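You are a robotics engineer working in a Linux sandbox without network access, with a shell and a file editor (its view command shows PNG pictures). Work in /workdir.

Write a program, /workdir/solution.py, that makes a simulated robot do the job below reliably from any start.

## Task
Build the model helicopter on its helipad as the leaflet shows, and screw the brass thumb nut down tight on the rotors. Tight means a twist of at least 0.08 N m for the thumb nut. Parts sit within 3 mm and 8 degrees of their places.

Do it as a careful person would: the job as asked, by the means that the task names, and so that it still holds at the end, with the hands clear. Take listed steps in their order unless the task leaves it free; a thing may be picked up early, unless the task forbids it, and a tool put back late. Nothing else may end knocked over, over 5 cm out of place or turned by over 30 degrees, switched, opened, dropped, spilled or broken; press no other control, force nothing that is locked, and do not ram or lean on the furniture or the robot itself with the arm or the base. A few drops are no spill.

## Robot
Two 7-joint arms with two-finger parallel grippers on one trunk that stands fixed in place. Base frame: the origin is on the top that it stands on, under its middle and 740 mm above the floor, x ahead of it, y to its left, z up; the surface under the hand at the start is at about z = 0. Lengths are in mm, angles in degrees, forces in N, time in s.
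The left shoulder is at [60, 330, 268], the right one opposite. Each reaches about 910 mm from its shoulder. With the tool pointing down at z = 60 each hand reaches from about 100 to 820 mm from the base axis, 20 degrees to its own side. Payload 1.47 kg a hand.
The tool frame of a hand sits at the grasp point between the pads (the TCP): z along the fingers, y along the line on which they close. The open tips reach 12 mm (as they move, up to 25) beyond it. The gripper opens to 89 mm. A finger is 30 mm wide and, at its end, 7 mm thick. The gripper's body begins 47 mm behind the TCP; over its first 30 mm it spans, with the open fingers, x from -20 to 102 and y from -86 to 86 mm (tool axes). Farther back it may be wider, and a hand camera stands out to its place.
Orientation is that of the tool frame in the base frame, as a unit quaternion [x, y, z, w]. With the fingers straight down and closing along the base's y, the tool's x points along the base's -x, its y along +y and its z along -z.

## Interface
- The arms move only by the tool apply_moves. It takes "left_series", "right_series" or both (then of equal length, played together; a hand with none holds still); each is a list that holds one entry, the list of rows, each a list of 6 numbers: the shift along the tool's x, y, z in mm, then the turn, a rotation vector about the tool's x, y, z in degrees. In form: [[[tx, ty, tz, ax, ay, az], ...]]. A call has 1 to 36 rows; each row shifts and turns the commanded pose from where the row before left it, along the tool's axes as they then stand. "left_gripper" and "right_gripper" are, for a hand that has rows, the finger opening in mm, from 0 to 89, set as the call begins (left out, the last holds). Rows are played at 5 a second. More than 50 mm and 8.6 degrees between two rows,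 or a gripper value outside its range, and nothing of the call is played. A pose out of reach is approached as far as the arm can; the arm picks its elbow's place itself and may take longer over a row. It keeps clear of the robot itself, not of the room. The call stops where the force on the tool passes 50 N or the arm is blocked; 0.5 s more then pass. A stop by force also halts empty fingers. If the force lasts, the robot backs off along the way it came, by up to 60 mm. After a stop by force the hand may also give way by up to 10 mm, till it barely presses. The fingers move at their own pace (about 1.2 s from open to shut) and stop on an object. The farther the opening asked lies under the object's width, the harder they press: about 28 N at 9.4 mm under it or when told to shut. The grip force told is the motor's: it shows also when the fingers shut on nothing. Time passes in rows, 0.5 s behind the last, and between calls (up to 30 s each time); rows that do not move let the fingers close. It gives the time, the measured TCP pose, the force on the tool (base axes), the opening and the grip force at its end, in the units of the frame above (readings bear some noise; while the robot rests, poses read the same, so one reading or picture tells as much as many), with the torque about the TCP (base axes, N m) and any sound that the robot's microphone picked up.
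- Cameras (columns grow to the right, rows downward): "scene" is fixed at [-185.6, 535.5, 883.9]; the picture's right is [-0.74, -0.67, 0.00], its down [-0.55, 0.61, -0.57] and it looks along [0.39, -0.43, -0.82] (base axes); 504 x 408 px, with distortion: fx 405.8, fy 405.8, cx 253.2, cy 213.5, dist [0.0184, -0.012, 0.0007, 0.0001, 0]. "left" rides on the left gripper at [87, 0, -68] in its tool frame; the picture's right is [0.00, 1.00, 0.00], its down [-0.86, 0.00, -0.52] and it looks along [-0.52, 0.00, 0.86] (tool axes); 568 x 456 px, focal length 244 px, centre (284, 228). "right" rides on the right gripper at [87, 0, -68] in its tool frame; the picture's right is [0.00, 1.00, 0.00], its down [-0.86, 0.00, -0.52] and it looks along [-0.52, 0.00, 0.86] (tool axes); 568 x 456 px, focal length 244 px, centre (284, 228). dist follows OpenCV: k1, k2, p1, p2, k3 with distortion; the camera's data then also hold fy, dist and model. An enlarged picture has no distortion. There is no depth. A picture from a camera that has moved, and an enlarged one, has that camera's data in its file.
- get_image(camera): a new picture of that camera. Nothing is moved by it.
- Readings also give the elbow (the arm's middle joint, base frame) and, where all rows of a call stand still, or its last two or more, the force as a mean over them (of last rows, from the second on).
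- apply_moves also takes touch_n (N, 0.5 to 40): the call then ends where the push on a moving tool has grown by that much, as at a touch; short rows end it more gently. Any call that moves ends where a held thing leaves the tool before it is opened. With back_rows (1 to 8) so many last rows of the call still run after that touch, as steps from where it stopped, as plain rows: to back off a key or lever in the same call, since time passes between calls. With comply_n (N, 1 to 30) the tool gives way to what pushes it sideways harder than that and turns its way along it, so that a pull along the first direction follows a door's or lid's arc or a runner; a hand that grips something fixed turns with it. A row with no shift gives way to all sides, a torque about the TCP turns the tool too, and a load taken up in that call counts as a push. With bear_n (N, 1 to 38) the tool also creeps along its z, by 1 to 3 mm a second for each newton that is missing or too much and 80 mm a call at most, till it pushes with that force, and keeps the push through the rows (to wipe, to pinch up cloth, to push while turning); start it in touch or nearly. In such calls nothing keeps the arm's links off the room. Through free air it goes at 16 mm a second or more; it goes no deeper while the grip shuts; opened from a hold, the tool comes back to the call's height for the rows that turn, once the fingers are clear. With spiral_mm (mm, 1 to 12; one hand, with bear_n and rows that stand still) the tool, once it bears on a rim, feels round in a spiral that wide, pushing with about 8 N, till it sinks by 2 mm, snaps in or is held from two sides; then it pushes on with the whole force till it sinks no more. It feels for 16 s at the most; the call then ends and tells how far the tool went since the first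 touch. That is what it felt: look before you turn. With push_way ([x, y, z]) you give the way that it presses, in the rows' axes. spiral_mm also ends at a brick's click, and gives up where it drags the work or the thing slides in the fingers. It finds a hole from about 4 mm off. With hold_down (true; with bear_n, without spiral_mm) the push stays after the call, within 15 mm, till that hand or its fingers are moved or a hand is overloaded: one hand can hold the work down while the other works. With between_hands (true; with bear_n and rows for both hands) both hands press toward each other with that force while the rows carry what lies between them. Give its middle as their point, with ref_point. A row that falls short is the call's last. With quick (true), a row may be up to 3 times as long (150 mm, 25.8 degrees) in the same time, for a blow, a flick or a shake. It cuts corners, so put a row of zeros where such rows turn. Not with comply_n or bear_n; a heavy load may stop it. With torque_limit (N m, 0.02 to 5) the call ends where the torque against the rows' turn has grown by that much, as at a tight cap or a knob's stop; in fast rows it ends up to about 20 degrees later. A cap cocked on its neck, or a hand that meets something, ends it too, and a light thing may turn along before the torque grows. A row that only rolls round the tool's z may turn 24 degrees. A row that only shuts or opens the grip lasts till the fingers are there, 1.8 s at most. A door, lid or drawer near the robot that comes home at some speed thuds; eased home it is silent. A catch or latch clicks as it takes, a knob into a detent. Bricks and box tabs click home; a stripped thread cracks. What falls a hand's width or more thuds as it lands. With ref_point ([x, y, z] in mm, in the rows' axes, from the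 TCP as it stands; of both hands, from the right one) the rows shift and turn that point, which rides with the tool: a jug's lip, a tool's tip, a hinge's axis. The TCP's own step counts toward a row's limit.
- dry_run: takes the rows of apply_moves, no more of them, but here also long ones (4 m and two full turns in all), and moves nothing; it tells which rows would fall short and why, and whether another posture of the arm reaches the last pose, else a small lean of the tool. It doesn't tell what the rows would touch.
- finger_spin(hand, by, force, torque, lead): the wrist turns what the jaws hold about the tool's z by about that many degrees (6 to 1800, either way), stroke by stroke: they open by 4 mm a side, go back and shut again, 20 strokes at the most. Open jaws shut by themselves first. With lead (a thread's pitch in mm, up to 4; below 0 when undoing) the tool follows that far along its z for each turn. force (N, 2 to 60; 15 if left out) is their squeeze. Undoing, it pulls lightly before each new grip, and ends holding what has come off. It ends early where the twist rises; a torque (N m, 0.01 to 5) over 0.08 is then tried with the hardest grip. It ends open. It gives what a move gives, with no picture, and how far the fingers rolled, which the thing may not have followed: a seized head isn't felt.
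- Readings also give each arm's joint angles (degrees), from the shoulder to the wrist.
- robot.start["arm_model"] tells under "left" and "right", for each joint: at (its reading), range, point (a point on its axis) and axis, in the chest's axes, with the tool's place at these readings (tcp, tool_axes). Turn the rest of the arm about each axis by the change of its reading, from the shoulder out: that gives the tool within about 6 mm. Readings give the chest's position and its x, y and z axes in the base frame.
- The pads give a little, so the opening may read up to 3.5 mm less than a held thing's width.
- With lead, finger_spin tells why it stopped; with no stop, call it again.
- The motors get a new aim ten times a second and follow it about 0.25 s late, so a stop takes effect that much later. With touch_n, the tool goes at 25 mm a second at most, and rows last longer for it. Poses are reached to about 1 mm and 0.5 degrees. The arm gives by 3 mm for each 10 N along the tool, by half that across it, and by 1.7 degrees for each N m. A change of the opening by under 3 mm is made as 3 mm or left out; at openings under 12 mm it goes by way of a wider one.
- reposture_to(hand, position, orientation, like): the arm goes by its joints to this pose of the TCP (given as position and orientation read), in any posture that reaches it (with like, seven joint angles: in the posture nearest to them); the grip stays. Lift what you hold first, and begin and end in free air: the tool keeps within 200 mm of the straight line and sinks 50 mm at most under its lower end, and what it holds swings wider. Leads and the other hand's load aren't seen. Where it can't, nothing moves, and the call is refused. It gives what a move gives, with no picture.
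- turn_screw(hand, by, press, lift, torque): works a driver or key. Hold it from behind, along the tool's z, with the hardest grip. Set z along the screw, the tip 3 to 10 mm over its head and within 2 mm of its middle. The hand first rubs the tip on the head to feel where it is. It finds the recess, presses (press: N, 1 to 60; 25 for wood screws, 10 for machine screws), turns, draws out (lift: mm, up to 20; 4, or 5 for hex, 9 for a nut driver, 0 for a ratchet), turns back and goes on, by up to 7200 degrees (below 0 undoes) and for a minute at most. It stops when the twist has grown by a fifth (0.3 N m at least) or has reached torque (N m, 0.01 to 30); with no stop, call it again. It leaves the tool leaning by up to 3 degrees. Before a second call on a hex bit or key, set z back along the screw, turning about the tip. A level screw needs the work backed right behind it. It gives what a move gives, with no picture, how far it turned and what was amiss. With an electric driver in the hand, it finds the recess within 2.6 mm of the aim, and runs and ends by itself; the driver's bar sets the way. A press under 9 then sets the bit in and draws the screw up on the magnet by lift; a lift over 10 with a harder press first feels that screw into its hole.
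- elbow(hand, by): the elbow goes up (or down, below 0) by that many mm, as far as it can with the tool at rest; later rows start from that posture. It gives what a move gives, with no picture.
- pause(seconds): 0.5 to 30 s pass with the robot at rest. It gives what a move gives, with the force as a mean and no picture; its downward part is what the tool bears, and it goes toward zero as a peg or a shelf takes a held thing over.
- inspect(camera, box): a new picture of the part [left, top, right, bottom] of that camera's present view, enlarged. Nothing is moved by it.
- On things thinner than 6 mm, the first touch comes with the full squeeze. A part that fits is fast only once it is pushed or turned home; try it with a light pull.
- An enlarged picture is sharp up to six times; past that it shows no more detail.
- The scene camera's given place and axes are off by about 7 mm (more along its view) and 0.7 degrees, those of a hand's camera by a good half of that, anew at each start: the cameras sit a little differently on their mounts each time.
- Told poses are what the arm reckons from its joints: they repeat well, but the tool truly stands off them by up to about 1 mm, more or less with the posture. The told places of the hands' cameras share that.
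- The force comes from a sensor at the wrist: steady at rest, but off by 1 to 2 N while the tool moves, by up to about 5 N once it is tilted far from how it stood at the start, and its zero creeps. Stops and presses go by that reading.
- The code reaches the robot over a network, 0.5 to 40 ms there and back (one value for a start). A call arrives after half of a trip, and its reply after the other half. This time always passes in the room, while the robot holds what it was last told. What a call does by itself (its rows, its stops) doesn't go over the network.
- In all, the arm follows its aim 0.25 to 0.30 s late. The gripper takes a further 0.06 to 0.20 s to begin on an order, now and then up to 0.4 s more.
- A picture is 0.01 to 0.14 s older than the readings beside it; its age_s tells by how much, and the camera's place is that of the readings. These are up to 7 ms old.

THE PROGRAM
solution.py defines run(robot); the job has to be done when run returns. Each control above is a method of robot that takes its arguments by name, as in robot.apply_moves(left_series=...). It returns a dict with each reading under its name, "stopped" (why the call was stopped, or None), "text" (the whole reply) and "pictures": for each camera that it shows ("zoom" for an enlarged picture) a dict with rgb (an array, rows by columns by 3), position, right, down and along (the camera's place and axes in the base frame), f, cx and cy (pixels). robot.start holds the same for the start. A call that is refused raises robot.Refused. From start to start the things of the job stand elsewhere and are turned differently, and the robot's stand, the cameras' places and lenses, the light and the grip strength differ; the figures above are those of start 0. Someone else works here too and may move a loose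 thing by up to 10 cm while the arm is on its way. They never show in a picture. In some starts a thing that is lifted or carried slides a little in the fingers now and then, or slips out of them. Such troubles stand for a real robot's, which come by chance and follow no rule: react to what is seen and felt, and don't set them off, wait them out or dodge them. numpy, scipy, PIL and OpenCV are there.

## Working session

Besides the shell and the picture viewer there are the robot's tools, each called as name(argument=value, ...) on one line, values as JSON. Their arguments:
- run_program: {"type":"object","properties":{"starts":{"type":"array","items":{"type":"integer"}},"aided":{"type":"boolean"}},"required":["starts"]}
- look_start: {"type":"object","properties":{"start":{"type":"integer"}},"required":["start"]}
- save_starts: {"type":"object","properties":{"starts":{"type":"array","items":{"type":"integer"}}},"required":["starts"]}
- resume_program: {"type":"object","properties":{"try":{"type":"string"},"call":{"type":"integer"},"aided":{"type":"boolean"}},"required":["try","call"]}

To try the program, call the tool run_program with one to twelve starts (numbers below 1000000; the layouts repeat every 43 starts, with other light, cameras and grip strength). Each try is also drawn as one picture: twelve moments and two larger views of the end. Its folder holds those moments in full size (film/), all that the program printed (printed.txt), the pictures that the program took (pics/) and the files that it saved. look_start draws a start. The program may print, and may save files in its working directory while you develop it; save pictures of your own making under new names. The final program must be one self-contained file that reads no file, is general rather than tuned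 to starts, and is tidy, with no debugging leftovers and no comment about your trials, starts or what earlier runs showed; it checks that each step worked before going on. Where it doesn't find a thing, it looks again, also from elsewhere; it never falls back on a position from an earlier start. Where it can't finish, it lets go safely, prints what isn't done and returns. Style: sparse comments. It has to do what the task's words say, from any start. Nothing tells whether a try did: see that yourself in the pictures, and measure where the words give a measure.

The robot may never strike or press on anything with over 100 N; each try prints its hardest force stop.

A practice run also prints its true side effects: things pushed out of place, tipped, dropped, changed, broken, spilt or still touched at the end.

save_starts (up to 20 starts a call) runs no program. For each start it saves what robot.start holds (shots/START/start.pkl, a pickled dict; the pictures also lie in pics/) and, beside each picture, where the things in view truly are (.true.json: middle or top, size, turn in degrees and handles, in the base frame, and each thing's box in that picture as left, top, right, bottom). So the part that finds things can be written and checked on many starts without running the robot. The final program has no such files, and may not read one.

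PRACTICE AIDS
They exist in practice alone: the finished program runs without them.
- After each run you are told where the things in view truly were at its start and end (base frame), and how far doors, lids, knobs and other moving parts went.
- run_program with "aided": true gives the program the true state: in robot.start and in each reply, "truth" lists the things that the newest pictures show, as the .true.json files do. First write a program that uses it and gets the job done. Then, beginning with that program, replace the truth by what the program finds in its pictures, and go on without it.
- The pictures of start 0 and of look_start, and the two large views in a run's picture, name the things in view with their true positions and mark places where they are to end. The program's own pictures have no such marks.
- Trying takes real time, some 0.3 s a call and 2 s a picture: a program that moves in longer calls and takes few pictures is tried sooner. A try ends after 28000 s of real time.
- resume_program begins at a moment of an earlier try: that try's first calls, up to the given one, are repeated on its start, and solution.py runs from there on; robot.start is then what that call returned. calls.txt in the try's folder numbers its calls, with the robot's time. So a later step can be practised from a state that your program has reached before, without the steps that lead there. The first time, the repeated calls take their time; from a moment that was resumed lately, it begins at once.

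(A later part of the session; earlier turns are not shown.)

run_program(starts=[0,2,3,4,5,6,7,8,9,10,11], aided=true)

```text
start 0: the program ran to its end; ended at 257 s after 176 calls; force stops 0; side effects: none; picture: runs/027_start0/film.png
truly, at the start (base frame, mm): helipad middle [203.0, 125.0, 37.0], turned -91.0 degrees; landing gear middle [213.0, 336.0, 16.0], turned 76.0 degrees; cabin middle [189.0, 463.0, 63.0], turned 128.0 degrees; canopy middle [205.0, -138.0, 21.0], turned -66.0 degrees; tail boom middle [357.0, 382.0, 22.0], turned 59.0 degrees; tail fin middle [183.0, -291.0, 14.0], turned 79.0 degrees; engine cowl middle [264.0, -84.0, 16.0], turned 87.0 degrees; rotor middle [328.0, 106.0, 15.0], turned -108.0 degrees; rotor middle [314.0, -235.0, 15.0], turned 0.0 degrees; rotor spacer middle [296.0, 251.0, 14.0], turned 71.0 degrees; thumb nut middle [268.0, -154.0, 15.0], turned 39.0 degrees; helicopter leaflet middle [536.0, 74.0, 133.0], turned -89.0 degrees; helicopter project board middle [271.0, 123.0, 6.0], turned -91.0 degrees
truly, at the end (base frame, mm): helipad middle [203.0, 124.0, 37.0], turned -91.0 degrees; landing gear middle [202.0, 75.0, 34.0], turned 89.0 degrees; cabin middle [189.0, 463.0, 63.0], turned 128.0 degrees; canopy middle [205.0, -138.0, 21.0], turned -66.0 degrees; tail boom middle [357.0, 382.0, 22.0], turned 59.0 degrees; tail fin middle [183.0, -291.0, 14.0], turned 79.0 degrees; engine cowl middle [264.0, -84.0, 16.0], turned 87.0 degrees; rotor middle [328.0, 106.0, 15.0], turned -108.0 degrees; rotor middle [314.0, -235.0, 15.0], turned 0.0 degrees; rotor spacer middle [296.0, 251.0, 14.0], turned 71.0 degrees; thumb nut middle [268.0, -154.0, 15.0], turned 39.0 degrees; helicopter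 project board middle [271.0, 123.0, 6.0], turned -91.0 degrees
the gear isn't where it was; trying again
the gear isn't seen in the fingers as it should be; trying again
the gear didn't come up with the hand; trying again
the right arm was stopped: stopped (right hand): the held thing left the tool; the commanded pose is now the m; trying again
no clear way for the left arm; trying again
no clear way for the left arm; trying again
no clear way for the left arm; trying again
no clear way for the left arm; trying again
no clear way for the left arm; trying again
no clear way for the left arm; trying again
no clear way for the left arm; trying again
no clear way for the left arm; trying again
no clear way for the left arm; trying again
no clear way for the left arm; trying again
no clear way for the left arm; trying again
no clear way for the left arm; trying again
Not finished: the cabin could not be put on

start 2: the program ran to its end; ended at 607 s after 356 calls; force stops 0; side effects: none; picture: runs/027_start2/film.png
truly, at the start (base frame, mm): helipad middle [232.0, -57.0, 37.0], turned 104.0 degrees; landing gear middle [402.0, 193.0, 16.0], turned -46.0 degrees; cabin middle [281.0, 211.0, 63.0], turned -84.0 degrees; canopy middle [200.0, -283.0, 21.0], turned 161.0 degrees; tail boom middle [438.0, 330.0, 20.0], turned -61.0 degrees; tail fin middle [257.0, -431.0, 19.0], turned 89.0 degrees; engine cowl middle [327.0, -294.0, 16.0], turned -9.0 degrees; rotor middle [393.0, -7.0, 15.0], turned 82.0 degrees; rotor middle [442.0, -330.0, 15.0], turned -94.0 degrees; rotor spacer middle [225.0, 239.0, 14.0], turned -47.0 degrees; thumb nut middle [302.0, -374.0, 15.0], turned 2.0 degrees; helicopter leaflet middle [598.0, -2.0, 133.0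], turned -87.0 degrees; helicopter project board middle [331.0, -35.0, 6.0], turned -90.0 degrees
truly, at the end (base frame, mm): helipad middle [232.0, -57.0, 37.0], turned 104.0 degrees; landing gear middle [220.0, -8.0, 34.0], turned 104.0 degrees; cabin middle [219.0, -5.0, 96.0], turned 105.0 degrees; canopy middle [207.0, 40.0, 69.0], turned 105.0 degrees; tail boom middle [243.0, -104.0, 77.0], turned 103.0 degrees; tail fin middle [256.0, -157.0, 97.0], turned 103.0 degrees; engine cowl middle [221.0, -12.0, 91.0], turned 104.0 degrees; rotor middle [220.0, -8.0, 106.0], turned 105.0 degrees; rotor middle [220.0, -8.0, 132.0], turned -75.0 degrees; rotor spacer middle [220.0, -8.0, 119.0], turned 52.0 degrees; thumb nut middle [220.0, -8.0, 146.0], turned -91.0 degrees

start 3: the program ran to its end; ended at 599 s after 375 calls; force stops 0; side effects: none; picture: runs/027_start3/film.png
truly, at the start (base frame, mm): helipad middle [191.0, 150.0, 34.0], turned -32.0 degrees; landing gear middle [350.0, 343.0, 16.0], turned 60.0 degrees; cabin middle [337.0, 507.0, 63.0], turned -75.0 degrees; canopy middle [227.0, -191.0, 21.0], turned 128.0 degrees; tail boom middle [428.0, 477.0, 22.0], turned 88.0 degrees; tail fin middle [267.0, 4.0, 25.0], turned -170.0 degrees; engine cowl middle [489.0, -118.0, 13.0], turned -24.0 degrees; rotor middle [400.0, 175.0, 15.0], turned -90.0 degrees; rotor middle [473.0, 71.0, 15.0], turned 87.0 degrees; rotor spacer middle [484.0, 371.0, 9.0], turned -4.0 degrees; thumb nut middle [339.0, -74.0, 15.0], turned 138.0 degrees; helicopter leaflet middle [604.0, 150.0, 133.0], turned -90.0 degrees; helicopter project board middle [335.0, 155.0, 6.0], turned -90.0 degrees
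truly, at the end (base frame, mm): helipad middle [190.0, 150.0, 34.0], turned -34.0 degrees; landing gear middle [232.0, 122.0, 33.0], turned -34.0 degrees; cabin middle [233.0, 121.0, 95.0], turned -33.0 degrees; canopy middle [273.0, 95.0, 70.0], turned -33.0 degrees; tail boom middle [148.0, 177.0, 74.0], turned -34.0 degrees; tail fin middle [103.0, 207.0, 92.0], turned -33.0 degrees; engine cowl middle [227.0, 125.0, 90.0], turned -32.0 degrees; rotor middle [230.0, 122.0, 105.0], turned 148.0 degrees; rotor middle [229.0, 122.0, 131.0], turned -32.0 degrees; rotor spacer middle [229.0, 122.0, 118.0], turned 156.0 degrees; thumb nut middle [229.0, 122.0, 145.0], turned 121.0 degrees

start 4: the program ran to its end; ended at 600 s after 362 calls; force stops 0; side effects: none; picture: runs/027_start4/film.png
truly, at the start (base frame, mm): helipad middle [250.0, 115.0, 37.0], turned -113.0 degrees; landing gear middle [287.0, 329.0, 16.0], turned 29.0 degrees; cabin middle [257.0, 482.0, 63.0], turned 151.0 degrees; canopy middle [181.0, -186.0, 17.0], turned 122.0 degrees; tail boom middle [416.0, 469.0, 20.0], turned -162.0 degrees; tail fin middle [274.0, -187.0, 25.0], turned -72.0 degrees; engine cowl middle [431.0, -100.0, 16.0], turned 73.0 degrees; rotor middle [406.0, 170.0, 15.0], turned -84.0 degrees; rotor middle [465.0, -192.0, 15.0], turned -13.0 degrees; rotor spacer middle [413.0, 391.0, 14.0], turned -7.0 degrees; thumb nut middle [465.0, -39.0, 15.0], turned 49.0 degrees; helicopter leaflet middle [598.0, 93.0, 133.0], turned -90.0 degrees; helicopter project board middle [333.0, 124.0, 6.0], turned -89.0 degrees
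truly, at the end (base frame, mm): helipad middle [250.0, 115.0, 37.0], turned -113.0 degrees; landing gear middle [230.0, 69.0, 34.0], turned 67.0 degrees; cabin middle [229.0, 66.0, 96.0], turned -112.0 degrees; canopy middle [212.0, 23.0, 69.0], turned -112.0 degrees; tail boom middle [268.0, 161.0, 77.0], turned -113.0 degrees; tail fin middle [289.0, 210.0, 97.0], turned -113.0 degrees; engine cowl middle [232.0, 73.0, 91.0], turned -112.0 degrees; rotor middle [231.0, 69.0, 106.0], turned 68.0 degrees; rotor middle [230.0, 69.0, 132.0], turned -112.0 degrees; rotor spacer middle [231.0, 69.0, 119.0], turned -120.0 degrees; thumb nut middle [230.0, 69.0, 146.0], turned -69.0 degrees

start 5: the program ran to its end; ended at 846 s after 568 calls; force stops 0; side effects: none; picture: runs/027_start5/film.png
truly, at the start (base frame, mm): helipad middle [267.0, 18.0, 37.0], turned -90.0 degrees; landing gear middle [216.0, 285.0, 16.0], turned -76.0 degrees; cabin middle [316.0, 320.0, 63.0], turned -90.0 degrees; canopy middle [246.0, -257.0, 21.0], turned 164.0 degrees; tail boom middle [419.0, 356.0, 20.0], turned 177.0 degrees; tail fin middle [295.0, -398.0, 6.0], turned 173.0 degrees; engine cowl middle [454.0, -22.0, 16.0], turned 124.0 degrees; rotor middle [381.0, 63.0, 15.0], turned -84.0 degrees; rotor middle [389.0, -199.0, 15.0], turned -100.0 degrees; rotor spacer middle [178.0, -16.0, 7.0], turned -79.0 degrees; thumb nut middle [481.0, -259.0, 10.0], turned 55.0 degrees; helicopter leaflet middle [600.0, 0.0, 133.0], turned -91.0 degrees; helicopter project board middle [335.0, 18.0, 6.0], turned -90.0 degrees
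truly, at the end (base frame, mm): helipad middle [267.0, 18.0, 37.0], turned -90.0 degrees; landing gear middle [267.0, -32.0, 34.0], turned 90.0 degrees; cabin middle [267.0, -35.0, 96.0], turned -89.0 degrees; canopy middle [268.0, -82.0, 70.0], turned -89.0 degrees; tail boom middle [266.0, 67.0, 77.0], turned -90.0 degrees; tail fin middle [265.0, 121.0, 97.0], turned -90.0 degrees; engine cowl middle [266.0, -28.0, 91.0], turned -89.0 degrees; rotor middle [266.0, -32.0, 132.0], turned -89.0 degrees; rotor middle [267.0, -32.0, 106.0], turned -89.0 degrees; rotor spacer middle [267.0, -32.0, 119.0], turned 88.0 degrees; thumb nut middle [267.0, -32.0, 146.0], turned -43.0 degrees
the left arm was stopped: stopped (left hand): the held thing left the tool; the commanded pose is now the mea; trying again
the right arm was stopped: stopped (right hand): the held thing left the tool; the commanded pose is now the m; trying again
the right hand was held up: stopped in row 1 (right hand): the held thing left the tool; the commanded pose is; trying again
the spacer isn't where it was; trying again
no clear way for the right arm; trying again

start 6: the program ran to its end; ended at 1739 s after 1488 calls; force stops 0; side effects: rotor is still touched; picture: runs/027_start6/film.png
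truly, at the start (base frame, mm): helipad middle [236.0, -114.0, 37.0], turned -113.0 degrees; landing gear middle [240.0, 113.0, 16.0], turned -90.0 degrees; cabin middle [236.0, 261.0, 63.0], turned -130.0 degrees; canopy middle [275.0, -368.0, 21.0], turned 168.0 degrees; tail boom middle [396.0, 275.0, 21.0], turned 110.0 degrees; tail fin middle [231.0, -507.0, 6.0], turned -2.0 degrees; engine cowl middle [450.0, -339.0, 16.0], turned 153.0 degrees; rotor middle [426.0, -73.0, 15.0], turned -94.0 degrees; rotor middle [392.0, -333.0, 15.0], turned -90.0 degrees; rotor spacer middle [485.0, 19.0, 6.0], turned -132.0 degrees; thumb nut middle [342.0, -443.0, 15.0], turned -26.0 degrees; helicopter leaflet middle [606.0, -54.0, 133.0], turned -90.0 degrees; helicopter project board middle [329.0, -92.0, 6.0], turned -90.0 degrees
truly, at the end (base frame, mm): helipad middle [237.0, -113.0, 37.0], turned -113.0 degrees; landing gear middle [217.0, -159.0, 34.0], turned 67.0 degrees; cabin middle [216.0, -161.0, 96.0], turned -113.0 degrees; canopy middle [197.0, -204.0, 69.0], turned -113.0 degrees; tail boom middle [257.0, -69.0, 77.0], turned -115.0 degrees; engine cowl middle [219.0, -155.0, 91.0], turned -113.0 degrees; rotor middle [217.0, -159.0, 106.0], turned 66.0 degrees; rotor middle [219.0, -155.0, 163.0], turned -113.0 degrees; rotor spacer middle [485.0, 19.0, 6.0], turned -132.0 degrees; thumb nut middle [342.0, -443.0, 15.0], turned -26.0 degrees; helicopter project board middle [329.0, -92.0, 6.0], turned -90.0 degrees; helicopter leaflet middle [606.0, -54.0, 133.0], turned -90.0 degrees
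the left hand was held up: stopped in row 1 (left hand): the force on the tool changed by as much as was asked; trying again
the left hand was held up: stopped in row 5 (left hand): the force on the tool changed by as much as was asked; trying again
the rotor doesn't sit; trying again
the rotor doesn't go on; trying again
the rotor doesn't go on; trying again
the rotor doesn't go on; trying again
the rotor doesn't go on; trying again
the rotor doesn't go on; trying again
the rotor doesn't go on; trying again
the rotor doesn't go on; trying again
the rotor doesn't go on; trying again
the rotor doesn't go on; trying again
the rotor doesn't go on; trying again
the rotor doesn't go on; trying again
Not finished: the rotor could not be put on

start 7: the program ran to its end; ended at 611 s after 383 calls; force stops 0; side effects: none; picture: runs/027_start7/film.png
truly, at the start (base frame, mm): helipad middle [183.0, -39.0, 35.0], turned 84.0 degrees; landing gear middle [223.0, 172.0, 16.0], turned -86.0 degrees; cabin middle [252.0, 267.0, 63.0], turned 170.0 degrees; canopy middle [301.0, -429.0, 16.0], turned -156.0 degrees; tail boom middle [424.0, 313.0, 20.0], turned -152.0 degrees; tail fin middle [212.0, -367.0, 25.0], turned -40.0 degrees; engine cowl middle [458.0, -268.0, 16.0], turned 73.0 degrees; rotor middle [407.0, -36.0, 15.0], turned -123.0 degrees; rotor middle [406.0, -263.0, 15.0], turned -86.0 degrees; rotor spacer middle [332.0, 112.0, 14.0], turned -143.0 degrees; thumb nut middle [470.0, -191.0, 15.0], turned 174.0 degrees; helicopter project board middle [326.0, -27.0, 6.0], turned -86.0 degrees; helicopter leaflet middle [608.0, -65.0, 133.0], turned -92.0 degrees
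truly, at the end (base frame, mm): helipad middle [183.0, -39.0, 35.0], turned 85.0 degrees; landing gear middle [188.0, 11.0, 32.0], turned -96.0 degrees; cabin middle [182.0, 14.0, 95.0], turned 86.0 degrees; canopy middle [188.0, 61.0, 69.0], turned 86.0 degrees; tail boom middle [174.0, -88.0, 75.0], turned 84.0 degrees; tail fin middle [166.0, -142.0, 93.0], turned 84.0 degrees; engine cowl middle [181.0, 7.0, 89.0], turned 86.0 degrees; rotor middle [178.0, 11.0, 130.0], turned -92.0 degrees; rotor middle [180.0, 11.0, 104.0], turned 86.0 degrees; rotor spacer middle [179.0, 11.0, 117.0], turned -58.0 degrees; thumb nut middle [177.0, 11.0, 144.0], turned -97.0 degrees
the second rotor didn't come up with the hand; trying again

start 8: the program ran to its end; ended at 810 s after 504 calls; force stops 1, the hardest at 50 N; side effects: none; picture: runs/027_start8/film.png
truly, at the start (base frame, mm): helipad middle [223.0, -38.0, 37.0], turned -91.0 degrees; landing gear middle [149.0, 245.0, 15.0], turned 159.0 degrees; cabin middle [274.0, 264.0, 63.0], turned -91.0 degrees; canopy middle [188.0, -431.0, 18.0], turned 5.0 degrees; tail boom middle [395.0, 242.0, 21.0], turned 169.0 degrees; tail fin middle [298.0, -446.0, 17.0], turned -99.0 degrees; engine cowl middle [282.0, -280.0, 16.0], turned 64.0 degrees; rotor middle [399.0, -31.0, 15.0], turned 88.0 degrees; rotor middle [354.0, -279.0, 15.0], turned -91.0 degrees; rotor spacer middle [405.0, 118.0, 14.0], turned 32.0 degrees; thumb nut middle [391.0, -317.0, 15.0], turned 5.0 degrees; helicopter leaflet middle [555.0, -28.0, 133.0], turned -91.0 degrees; helicopter project board middle [291.0, -38.0, 6.0], turned -91.0 degrees
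truly, at the end (base frame, mm): helipad middle [223.0, -38.0, 37.0], turned -91.0 degrees; landing gear middle [223.0, -88.0, 34.0], turned -91.0 degrees; cabin middle [223.0, -91.0, 96.0], turned -90.0 degrees; canopy middle [223.0, -138.0, 70.0], turned -89.0 degrees; tail boom middle [223.0, 11.0, 77.0], turned -91.0 degrees; tail fin middle [224.0, 65.0, 97.0], turned -91.0 degrees; engine cowl middle [222.0, -84.0, 91.0], turned -89.0 degrees; rotor middle [223.0, -88.0, 106.0], turned -90.0 degrees; rotor middle [222.0, -88.0, 132.0], turned -88.0 degrees; rotor spacer middle [222.0, -88.0, 119.0], turned -60.0 degrees; thumb nut middle [223.0, -88.0, 146.0], turned -86.0 degrees
the gear isn't seen in the fingers as it should be; trying again
the right arm was stopped: stopped (right hand): the held thing left the tool; the commanded pose is now the m; trying again
no way to take hold of the gear; trying again
no way to take hold of the gear; trying again
the left arm was stopped: stopped (left hand): the force on the tool passed its limit at 50 N (the readings ar; trying again
the left arm was stopped: stopped (left hand): the held thing left the tool; the commanded pose is now the mea; trying again
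the rotor isn't where it was; trying again
the rotor didn't come up with the hand; trying again

start 9: the program ran to its end; ended at 607 s after 370 calls; force stops 0; side effects: none; picture: runs/027_start9/film.png
truly, at the start (base frame, mm): helipad middle [258.0, -50.0, 37.0], turned -89.0 degrees; landing gear middle [186.0, 226.0, 16.0], turned -176.0 degrees; cabin middle [232.0, 328.0, 63.0], turned 140.0 degrees; canopy middle [253.0, -237.0, 21.0], turned -72.0 degrees; tail boom middle [361.0, 309.0, 20.0], turned 98.0 degrees; tail fin middle [217.0, -321.0, 25.0], turned -171.0 degrees; engine cowl middle [422.0, -219.0, 16.0], turned -63.0 degrees; rotor middle [421.0, 17.0, 15.0], turned 91.0 degrees; rotor middle [321.0, -393.0, 15.0], turned -165.0 degrees; rotor spacer middle [319.0, 117.0, 14.0], turned -78.0 degrees; thumb nut middle [349.0, -50.0, 15.0], turned 78.0 degrees; helicopter project board middle [326.0, -49.0, 6.0], turned -89.0 degrees; helicopter leaflet middle [599.0, -29.0, 133.0], turned -93.0 degrees
truly, at the end (base frame, mm): helipad middle [258.0, -50.0, 37.0], turned -89.0 degrees; landing gear middle [259.0, -100.0, 34.0], turned -89.0 degrees; cabin middle [258.0, -103.0, 96.0], turned -88.0 degrees; canopy middle [260.0, -150.0, 70.0], turned -89.0 degrees; tail boom middle [257.0, -1.0, 77.0], turned -90.0 degrees; tail fin middle [257.0, 53.0, 97.0], turned -90.0 degrees; engine cowl middle [258.0, -96.0, 91.0], turned -88.0 degrees; rotor middle [258.0, -100.0, 106.0], turned -88.0 degrees; rotor middle [258.0, -100.0, 132.0], turned -94.0 degrees; rotor spacer middle [258.0, -100.0, 119.0], turned -170.0 degrees; thumb nut middle [258.0, -100.0, 146.0], turned 17.0 degrees
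the left hand was held up: stopped in row 1 (left hand): the force on the tool changed by as much as was asked; trying again

start 10: the program ran to its end; ended at 1179 s after 847 calls; force stops 0; side effects: none; picture: runs/027_start10/film.png
truly, at the start (base frame, mm): helipad middle [166.0, -7.0, 37.0], turned -105.0 degrees; landing gear middle [245.0, 273.0, 16.0], turned 18.0 degrees; cabin middle [212.0, 385.0, 63.0], turned 21.0 degrees; canopy middle [186.0, -203.0, 21.0], turned -92.0 degrees; tail boom middle [392.0, 270.0, 23.0], turned -92.0 degrees; engine cowl middle [339.0, -159.0, 16.0], turned -5.0 degrees; rotor middle [450.0, 42.0, 11.0], turned -94.0 degrees; rotor middle [396.0, -311.0, 15.0], turned 44.0 degrees; rotor spacer middle [334.0, 162.0, 14.0], turned -178.0 degrees; thumb nut middle [279.0, -344.0, 15.0], turned 57.0 degrees; helicopter leaflet middle [559.0, 13.0, 133.0], turned -91.0 degrees; helicopter project board middle [288.0, 12.0, 6.0], turned -92.0 degrees
truly, at the end (base frame, mm): helipad middle [166.0, -8.0, 37.0], turned -105.0 degrees; landing gear middle [153.0, -56.0, 33.0], turned -105.0 degrees; cabin middle [152.0, -59.0, 96.0], turned -104.0 degrees; canopy middle [141.0, -104.0, 69.0], turned -104.0 degrees; tail boom middle [179.0, 40.0, 77.0], turned -106.0 degrees; tail fin middle [193.0, 92.0, 97.0], turned -106.0 degrees; engine cowl middle [154.0, -52.0, 91.0], turned -105.0 degrees; rotor middle [153.0, -56.0, 132.0], turned -105.0 degrees; rotor middle [153.0, -56.0, 106.0], turned -106.0 degrees; rotor spacer middle [153.0, -56.0, 119.0], turned 99.0 degrees; thumb nut middle [153.0, -56.0, 146.0], turned 0.0 degrees
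the left hand was held up: stopped in row 5 (left hand): the force on the tool changed by as much as was asked; trying again
the fingers don't get round the second rotor; trying again
the second rotor doesn't go on; trying again
the second rotor doesn't go on; trying again
the right hand was held up: stopped in row 4 (right hand): the held thing left the tool; the commanded pose is; trying again

start 11: the program ran to its end; ended at 585 s after 365 calls; force stops 0; side effects: none; picture: runs/027_start11/film.png
truly, at the start (base frame, mm): helipad middle [267.0, -45.0, 37.0], turned -90.0 degrees; landing gear middle [205.0, 165.0, 16.0], turned 36.0 degrees; cabin middle [306.0, 322.0, 63.0], turned -60.0 degrees; canopy middle [231.0, -238.0, 21.0], turned -119.0 degrees; tail boom middle [469.0, 287.0, 20.0], turned 143.0 degrees; tail fin middle [286.0, -230.0, 25.0], turned -3.0 degrees; engine cowl middle [454.0, -300.0, 16.0], turned 102.0 degrees; rotor middle [389.0, -50.0, 15.0], turned 78.0 degrees; rotor middle [400.0, -285.0, 15.0], turned -90.0 degrees; rotor spacer middle [383.0, 197.0, 14.0], turned 81.0 degrees; thumb nut middle [336.0, -277.0, 15.0], turned -107.0 degrees; helicopter project board middle [335.0, -45.0, 6.0], turned -90.0 degrees; helicopter leaflet middle [604.0, -38.0, 133.0], turned -87.0 degrees
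truly, at the end (base frame, mm): helipad middle [267.0, -45.0, 37.0], turned -90.0 degrees; landing gear middle [267.0, -95.0, 34.0], turned -90.0 degrees; cabin middle [267.0, -97.0, 96.0], turned -89.0 degrees; canopy middle [268.0, -144.0, 70.0], turned -89.0 degrees; tail boom middle [267.0, 4.0, 77.0], turned -91.0 degrees; tail fin middle [268.0, 59.0, 97.0], turned -90.0 degrees; engine cowl middle [267.0, -90.0, 91.0], turned -89.0 degrees; rotor middle [267.0, -94.0, 106.0], turned 91.0 degrees; rotor middle [267.0, -94.0, 132.0], turned 92.0 degrees; rotor spacer middle [267.0, -94.0, 119.0], turned -5.0 degrees; thumb nut middle [267.0, -94.0, 146.0], turned 167.0 degrees
```

```bash
cd /workdir; wc -l src/*; cat src/h_job.py
```

```text
  193 src/a_geom.py
  132 src/b_models.py
  150 src/c_vision.py
  193 src/d_arm.py
  126 src/e_room.py
  318 src/f_find.py
  217 src/g_plan.py
  434 src/h_job.py
   19 src/mont.py
 1782 total
from g_plan import *

RIGID = ("helipad", "gear", "cabin", "canopy", "cowl")
SURVEYS = ((320, 170, 0), (270, 280, 50), (330, 90, -45))
CALIBRATION = (((180,), (0,)), ((45, 90), (30,)), ((270, 315), (30,)), ((135, 225), (-15,)))
# Shifts along and across the hand that are tried when a part doesn't start on its pins.
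PROBES = ((0, 0), (0, 0), (1.5, 0), (-1.5, 0), (0, 1.3), (0, -1.3), (3, 0), (-3, 0))
# Shifts and turns that are tried when it catches on its way down.
NUDGES = ((0, 0, 0), (0, 0, 0), (0.9, 0, 0), (-0.9, 0, 0), (0, 0.8, 0), (0, -0.8, 0), (0, 0, 3), (0, 0, -3))
TWIST, PITCH, NUT_HOME = 0.12, 1.0, 98


def on_helipad(name):
    return np.zeros(3) if name == "helipad" else on_helipad(STEPS[name][0]) + STEPS[name][1]


@functools.lru_cache(maxsize=None)
def assembly(names):
    return joined([(SHAPES[name], on_helipad(name)) for name in names])


def hand_axes(T):
    """Level axes along and across the jaws, and the upright."""
    y = unit(T[:3, 1] * (1, 1, 0))
    return np.c_[np.cross(y, Z), y, Z]


def turned(T, pivot, R):
    return pose(pivot - R @ pivot, R) @ T


class Job(Planner):
    """Builds the helicopter step by step."""

    def __init__(self, robot):
        super().__init__(robot)
        self.built, self.doubtful, self.surveys, self.anchor = ["helipad"], set(), 0, None

    def points(self, name):
        shape, T = self.things[name]
        return apply(T, shape.points)

    def put(self, name, T):
        self.things[name] = SHAPES[kind_of(name)], T

    def survey(self):
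        """Takes panoramas of the table, from other places each time."""
        x, y, yaw = SURVEYS[self.surveys % len(SURVEYS)]
        self.panoramas, self.surveys = [], self.surveys + 1
        for arm in self.arms:
            side = np.sign(arm.base[1])
            for T in (sighting(np.array([x, side * y, 0]), 470, side * yaw * share, 15) for share in (1, 0.5, 0)):
                q = self.posture(arm, T)
                if q is not None and self.hand_gap(T, 89, None) > 15:
                    self.go(arm, T, q)
                    arm.grip(89)
                    self.panoramas.append(arm.panorama())
                    break

    def search(self):
        """Finds the loose parts in the panoramas."""
        loose = [name for name in STEPS if name not in self.built]
        self.find_parts(loose)
        self.doubtful = {name for name in loose if self.merits.get(name, 0) < 0.95}

    def find_helipad(self):
        aboard = {name: self.things.pop(name) for name in self.built[1:]}
        fits = self.spot("helipad", self.panoramas, self.on_table, False)
        self.things.update(aboard)
        if not fits or fits[0].merit < 0.4:
            raise Trouble("the helipad isn't in sight")
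        self.move_helipad(fits[0].pose)

    def move_helipad(self, T):
        for name in self.built[1:]:
            self.put(name, T @ inv(self.things["helipad"][1]) @ self.things[name][1])
        self.put("helipad", T)

    def prepare(self):
        """Finds everything and works out how the cameras sit."""
        self.things.setdefault("leaflet", (SHAPES["leaflet"], pose((435, 0, 0))))  # keeps the hands off the far side
        self.survey()
        self.find_room()
        self.find_helipad()
        for arm in self.arms[::-1]:
            views = []
            for yaws, leans in CALIBRATION:
                with contextlib.suppress(Trouble):
                    views.append(self.observe(self.points("helipad"), "helipad", (), [arm], leans, yaws))
            self.calibrate(arm, views)
        for view in self.panoramas:
            view.camera = view.told @ min(self.arms, key=lambda arm: abs(arm.base[1] - view.eye[1])).mount
        self.play, self.anchor = 0.5, self.things["helipad"][1]
        self.find_room()
        self.search()
        say({k: round(float(v), 2) for k, v in self.merits.items()}, self.anchor[:3, 3], self.anchor[2, :3] * 57.3)  #DEV

    def close_views(self, pts, name):
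        views = [self.observe(pts, name)]
        with contextlib.suppress(Trouble):
            views.append(self.observe(pts, name, views))
        return views

    def examine(self, name, guess):
        """Looks closely for a part near a guess; tells whether it is there."""
        self.things.pop(name, None)
        views = self.close_views(apply(guess, SHAPES[kind_of(name)].points), name)
        fit = self.measure(name, views, guess)
        note(self, "examine", name, (self.last[name] or [None])[0], views)  #DEV
        if fit:
            self.put(name, fit.pose)
            self.doubtful.discard(name)
        return fit is not None

    def locate(self, name):
        """Makes sure of where a part lies, searching the table anew if it is gone."""
        if name in self.things:
            T = self.things[name][1]
            if name not in self.doubtful and T[2, 2] > 0.9999 or self.examine(name, T):
                return
        for _ in SURVEYS:
            self.survey()
            self.search()
            leads = [self.things[name][1]] if name in self.things else []
            for T in self.leads[name]:
                if all(np.linalg.norm((T - other)[:3, 3]) > 40 for other in leads):
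                    leads.append(T)
            if any(self.examine(name, T) for T in leads[:3]):
                return
        raise Trouble(f"the {name} is nowhere to be seen")

    def follow(self, name, arm):
        """Corrects a part's place by a look from where the hand is."""
        shape, T = self.things[name]
        view, others = arm.look(self.points(name)), self.standing(name, "board")
        fit = ranked(judged(shape, Fit(shape, T, [view], reaches, (4, 4, 0.02, 0.02, 0.02, 5), others=others), [view], others)
                     for reaches in ((6, 4, 2.5, 1.5, 1), (3, 2, 1.5, 1)))[0]
        note(self, "follow", name, fit, [view], T)  #DEV
        if fit.seen > 10:
            if fit.merit < 0.6:
                raise Trouble(f"the {name} isn't where it was")
            self.put(name, fit.pose @ pose(R=rot(Z, -rotvec(inv(T) @ fit.pose)[2] * (name in ROUND))))

    def guarded(self, arm, T, step=10):
        """Moves to a pose, ready to stop at a touch; returns what the arm falls short by."""
        stopped = arm.move(T, step, touch_n=5)
        error = T[:3, 3] - arm.tool[:3, 3]
        if stopped or np.linalg.norm(error) > 3.5:
            raise Trouble(f"the {arm.side} hand was held up: {stopped or 'out of reach'}")
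        return error

    def approach(self, arm, T, top):
        """Travels to the top pose in a posture from which the arm can go on down to T."""
        low = self.posture(arm, T)
        q = self.posture(arm, top) if low is None else self.posture(arm, top, low)
        if q is None:
            raise Trouble(f"the {arm.side} arm has no posture for that")
        self.go(arm, top, q)

    def pick(self, name, plan):
        arm, hold, shape = plan.arm, plan.hold, self.things[name][0]
        on_part = inv(self.things[name][1]) @ hold.pick
        self.approach(arm, hold.pick, self.hover(hold.pick, -hold.pick[:3, 2], 50))
        arm.grip(plan.opening)
        if arm.falls_short([hold.pick @ pose(-50 * Z), hold.pick]):
            self.refused.append((arm, hold.pick))
            raise Trouble(f"the {arm.side} arm can't take the {name} that way")
        self.follow(name, arm)
        in_hand = apply(inv(on_part), shape.probes)
        between = in_hand[np.all(np.abs(in_hand[:, :2]) < (22, plan.opening / 2 + 14), 1)]
        for back in (50, np.clip(fingertip(plan.opening) - between[:, 2].min() + 5, 10, 30)):
            self.guarded(arm, self.things[name][1] @ on_part @ pose(-back * Z))
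        self.follow(name, arm)
        T = self.things[name][1] @ on_part
        arm.move(shifted(T, self.guarded(arm, T @ pose(-6 * Z))), 3, touch_n=3)
        off = apply(inv(T), arm.tool[:3, 3])
        if abs(off[2]) > 3:
            raise Trouble(f"the fingers don't get round the {name}")
        arm.grip(max(0, hold.grip.width - 14))
        say("grip", name, off.round(1), arm.width, hold.grip.width)  #DEV
        if not -min(5.5, 0.7 * hold.grip.width) < arm.width - hold.grip.width < 3:
            raise Trouble(f"the {name} isn't in the fingers as meant")
        arm.load, arm.span = (shape, pose(-off * (1, 0, 1)) @ inv(hold.tool)), arm.width
        del self.things[name]
        fit = self.held_fit(arm, self.held_view(arm), arm.tool @ arm.load[1], (2, 0.7, 0.25, 1, 0.7, 4), (4, 3, 2, 1.2, 0.8))
        note(self, "gripped", name, fit, [fit.edges[0].view], arm.tool @ arm.load[1], arm)  #DEV
        arm.load = shape, inv(arm.tool) @ fit.pose
        self.rise(name, arm)

    def rise(self, name, arm):
        if arm.move(self.hover(arm.aim, Z, 5, arm.load), 15) or not arm.holding:
            raise Trouble(f"the {name} didn't come up with the hand")

    def held_view(self, arm):
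        pts = apply(arm.load[1], arm.load[0].probes)
        return arm.look(apply(arm.tool, pts[np.linalg.norm(pts - 20 * Z, axis=1) < 55]), 12)

    def held_fit(self, arm, view, guess, spread, reaches):
        shape, grasp = arm.load[0], apply(inv(arm.load[1]), 20 * Z)
        fit = judged(shape, Fit(shape, guess, [view], reaches, spread, hand_axes(arm.tool), pivot=grasp), [view])
        if shape in (SHAPES[kind] for kind in ROUND):
            fit.pose = fit.pose @ pose(R=rot(Z, -rotvec(inv(guess) @ fit.pose)[2]))
        return fit

    def check_hold(self, name, arm):
        """Looks how the part sits in the fingers, in which it may have slid."""
        if not arm.holding:
            raise Trouble(f"the {name} has slipped out")
        view, T, axes = self.held_view(arm), arm.tool @ arm.load[1], hand_axes(arm.tool)
        fit = same = self.held_fit(arm, view, T, (1, 0.5, 0.1, 0.3, 0.3, 1), (1.5, 1, 0.8))
        for along, down, turn in ((0, 0, 0), (0, 4, 0), (0, 9, 0), (4, 2, 0), (-4, 2, 0), (0, 2, 12), (0, 2, -12)):
            guess = shifted(turned(T, apply(arm.tool, 20 * Z), rot(axes[:, 1], turn)), axes @ (along, 0, -down))
            other = self.held_fit(arm, view, guess, (4, 0.7, 4, 1, 8, 2), (4, 3, 2, 1.2, 0.8, 0.8))
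            if other.support > max(fit.support, same.support + 0.07):
                fit = other
        note(self, "held" if fit is same else "SLID %.2f" % same.support, name, fit, [view], T, arm)  #DEV
        if fit.support < 0.5:
            raise Trouble(f"the {name} isn't seen in the fingers as it should be")
        arm.load = arm.load[0], inv(arm.tool) @ fit.pose

    def model_view(self, name, arm):
        ring = self.seat(name)[:3, 3] + np.array([X, -X, Y, -Y]) * 100
        view = arm.look(np.vstack([ring + Z * STEPS[name][2], ring * (1, 1, 0) + 26 * Z]), 0)
        if arm.load:
            view.blockers.append((arm.load[0], arm.tool @ arm.load[1]))
        return view

    def fit_helipad(self, name, views):
        """Corrects the model's place, as the last of the views has it."""
        rigid = tuple(part for part in self.built if part in RIGID)
        shape, T, others = assembly(rigid), self.things["helipad"][1], self.standing("board", *rigid)
        pivot = on_helipad(name) * (1, 1, 0)
        level = turned(T, apply(T, pivot), swing(T[:3, 2], self.anchor[:3, 2]))
        level = shifted(level, Z * (apply(self.anchor, pivot) - apply(T, pivot))[2])
        options = dict(others=others, pivot=pivot)
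        fit = Fit(shape, level, views, (2.5, 1.5, 1, 0.8), (5, 5, 0.6, 0.25, 0.25, 3), **options)
        if min(fit.supports, default=0) < 0.6:
            other = locked(shape, T, views[-1:], 4, spread=(10, 10, 2, 1.5, 1.5, 5), **options)
            if other.support > 0.1 + max(fit.supports[-1:], default=0):
                fit, self.anchor = other, other.pose
                del views[:-1]
        note(self, "pad", shape, fit, views[-1:], T)  #DEV
        if fit.supports[-1:] < [0.35]:
            self.doubtful.add("helipad")
            raise Trouble("the helipad has moved")
        self.move_helipad(shifted(fit.pose, -fit.offsets[-1]))
        if STEPS[name][0] == "boom":
            shape, T = self.things["boom"]
            fit = Fit(shape, T, views[-1:], (4, 2.5, 1.5, 1, 0.8), (0.4, 0.4, 0.1, 0.3, 0.3, 3),
                      others=self.standing("board", "boom"), pivot=np.array([50, 0, 0]))
            note(self, "boom", "boom", fit, views[-1:], T)  #DEV
            self.put("boom", fit.pose)

    def lower(self, name, arm, goal):
        """Feels its way down to a goal from just over the pins; tells whether the part went home."""
        def height():
            return (arm.tool - goal)[:3, 3] @ seat[:3, 2]

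        seat, depth = self.seat(name), STEPS[name][2]
        for along, across, turn in NUDGES:
            T = shifted(turned(goal, seat[:3, 3], rot(seat[:3, 2], turn)), hand_axes(goal) @ (along, across, 0))
            if along or across or turn:
                arm.move(shifted(T, seat[:3, 2] * (height() + 1)), 2)
            arm.move(shifted(T, seat[:3, 2] * -5), 3, touch_n=6)
            say("  lower %.1f" % height(), arm.read("ft_force"), (arm.tool - goal)[:2, 3].round(1), (arm.readings["stopped"] or "no stop")[:16])  #DEV
            if not arm.holding:
                raise Trouble(f"the {name} has slipped out")
            if height() < 1.8:
                return True
            if height() > depth - 2.5:
                break
        arm.move(shifted(goal, seat[:3, 2] * (depth + 4)), 5)
        return False

    def mount(self, name, arm, symmetry):
        """Sets the held part on its pins or on the mast, and lets go."""
        def goal():
            return self.seat(name) @ symmetry @ inv(arm.load[1])

        def look():
            self.check_hold(name, arm)
            views.append(self.model_view(name, arm))
            self.fit_helipad(name, views)

        depth, up, views = STEPS[name][2], self.seat(name)[:3, 2], []
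        self.approach(arm, goal(), self.hover(goal(), up, depth + 50, arm.load))
        look()
        for attempt, (along, across) in enumerate(PROBES):
            if attempt < 2:
                self.guarded(arm, shifted(goal(), up * (depth + 8)))
                look()
            T = shifted(goal(), hand_axes(arm.tool) @ (along, across, 0))
            error = self.guarded(arm, shifted(T, up * (depth + 3)))
            say(" try", attempt, error.round(1))  #DEV
            if self.lower(name, arm, shifted(T, 0.5 * error * (1, 1, 0))):
                self.put(name, self.seat(name) @ symmetry)
                arm.release(10)
                return
        raise Trouble(f"the {name} doesn't go on")

    def withdraw(self, arm):
        """Draws the open hand back along its fingers, then up."""
        arm.move(arm.aim @ pose(-35 * Z), 8)
        arm.move(self.hover(arm.aim, Z, 35), 20)

    def put_down(self, name, arm):
        """Sets the held part on a free place of the board."""
        self.memory, self.spots = {}, list(self.free_spots(name))
        _, place = self.setting_down(name, arm, inv(arm.load[1]), arm.width)
        if place is None:
            raise Trouble(f"no place to set the {name} down")
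        T = place @ inv(arm.load[1])
        self.approach(arm, T, self.hover(T, Z, 30, arm.load))
        self.guarded(arm, shifted(T, Z * 25))
        arm.move(shifted(T, -Z * 5), 3, touch_n=3)
        arm.move(shifted(arm.aim, Z * 0.7))
        self.put(name, arm.tool @ arm.load[1])
        self.doubtful.add(name)
        arm.release(12)
        self.withdraw(arm)

    def sits(self, name, views):
        """Whether the views show the part down on its seat."""
        shape, T = self.things[name]
        self.fit_helipad(name, views)
        T = self.seat(name) @ pose(R=rot(Z, rotvec(inv(self.seat(name)) @ T)[2]))
        others = self.standing(name, "board")
        fits = [Fit(shape, T @ pose(Z * high), views, (2.5, 1.5, 1, 0.8), (0.3, 0.3, 0.5, 0.7, 0.7, 4), others=others,
                    pivot=np.zeros(3)) for high in (0, 4.5, 9)]
        off = inv(T) @ fits[0].pose
        note(self, "sits %.2f %.2f" % (fits[1].support, fits[2].support), name, fits[0], views, T)  #DEV
        self.put(name, T @ pose(R=rot(Z, rotvec(off)[2])))
        return (fits[0].support > max(0.4, fits[1].support, fits[2].support) and np.linalg.norm(off[:3, 3]) < 2.5
                and differ(kind_of(name), T, fits[0].pose) < 5)

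    def verify(self, name, arm):
        if not (self.sits(name, [self.model_view(name, arm)]) or self.sits(name, self.close_views(self.points(name), name))):
            raise Trouble(f"the {name} doesn't sit")

    def screw(self, arm):
        """Runs the nut down the mast and tightens it."""
        rolled = 0
        for _ in range(8):
            seat = self.seat("nut")
            sunk = min(rolled / 360 * PITCH, STEPS["nut"][1][2] - NUT_HOME)
            R = swing(arm.tool[:3, 2], -seat[:3, 2]) @ arm.tool[:3, :3]
            self.guarded(arm, pose(apply(seat, Z * (4.5 - sunk + fingertip(26))), R), 3)
            reply = arm.call("finger_spin", hand=arm.side, by=720, lead=PITCH, torque=TWIST)
            arm.aim = arm.tool
            say({k: v for k, v in reply.items() if k[:4] not in ("left", "righ", "text", "ches", "trut")}, (inv(seat) @ arm.tool)[:3, 3].round(1))  #DEV
            rolled += abs(reply["fingers rolled"])
            if reply["stopped"]:
                say(reply["text"][-900:])  #DEV
                break

    def choose(self, name, moved):
        """The plan for a part, and whether it leads to the seat rather than to a better place to take it from."""
        direct = self.plan(name, True, self.refused)
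        if direct and (moved or direct.cost < 75):
            return direct, True
        aside = self.plan(name, False, self.refused)
        if direct and not (aside and aside.cost + 40 < direct.cost):
            return direct, True
        if not aside:
            raise Trouble(f"no way to take hold of the {name}")
        return aside, False

    def recover(self, name):
        """Brings the hands back to free air, empty."""
        self.doubtful.add(name)
        for arm in self.arms:
            arm.aim = arm.tool
            if arm.holding:
                self.rise(name, arm)
                self.put_down(name, arm)
            elif arm.load:
                below = (arm.tool @ arm.load[1])[:3, 3]
                self.put(name, pose((*below[:2], self.ground(below)), (arm.tool @ arm.load[1])[:3, :3]))
                arm.load = None
            if self.hover(arm.aim, Z, 0)[2, 3] > arm.aim[2, 3] + 5 or self.hand_gap(arm.tool, arm.width, None) < 10:
                arm.release(8)
                self.withdraw(arm)
        if "helipad" in self.doubtful:
            self.survey()
            self.find_helipad()
            self.search()

    def add(self, name):
        moved, troubled, self.refused = False, False, []
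        for _ in range(12):
            try:
                if troubled:
                    self.recover(name)
                troubled = False
                self.locate(name)
                plan, for_seat = self.choose(name, moved)
                say("==", name, desc(self, name, plan, for_seat), self.arms[0].readings["clock"])  #DEV
                self.pick(name, plan)
                if not for_seat:
                    self.put_down(name, plan.arm)
                    moved = True
                    continue
                self.mount(name, plan.arm, plan.goal)
                if name == "nut":
                    self.screw(plan.arm)
                self.withdraw(plan.arm)
                if name != "nut":
                    self.verify(name, plan.arm)
                self.built.append(name)
                return
            except Trouble as trouble:
                print(f"{str(trouble)[:110]}; trying again")
                say("!!", trouble)  #DEV
                troubled = True
        raise Trouble(f"the {name} could not be put on")

    def run(self):
        if not restore(self): self.prepare(); checkpoint(self)  #DEV
        for name in STEPS:
            if name in self.built: continue  #DEV
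            self.add(name)
            if name == "cabin":
                self.floor = 62
            checkpoint(self)  #DEV
        for arm in self.arms:
            self.retire(arm)


def run(robot):
    job = Job(robot)
    try:
        job.run()
    except Trouble as trouble:
        print(f"Not finished: {trouble}")
```

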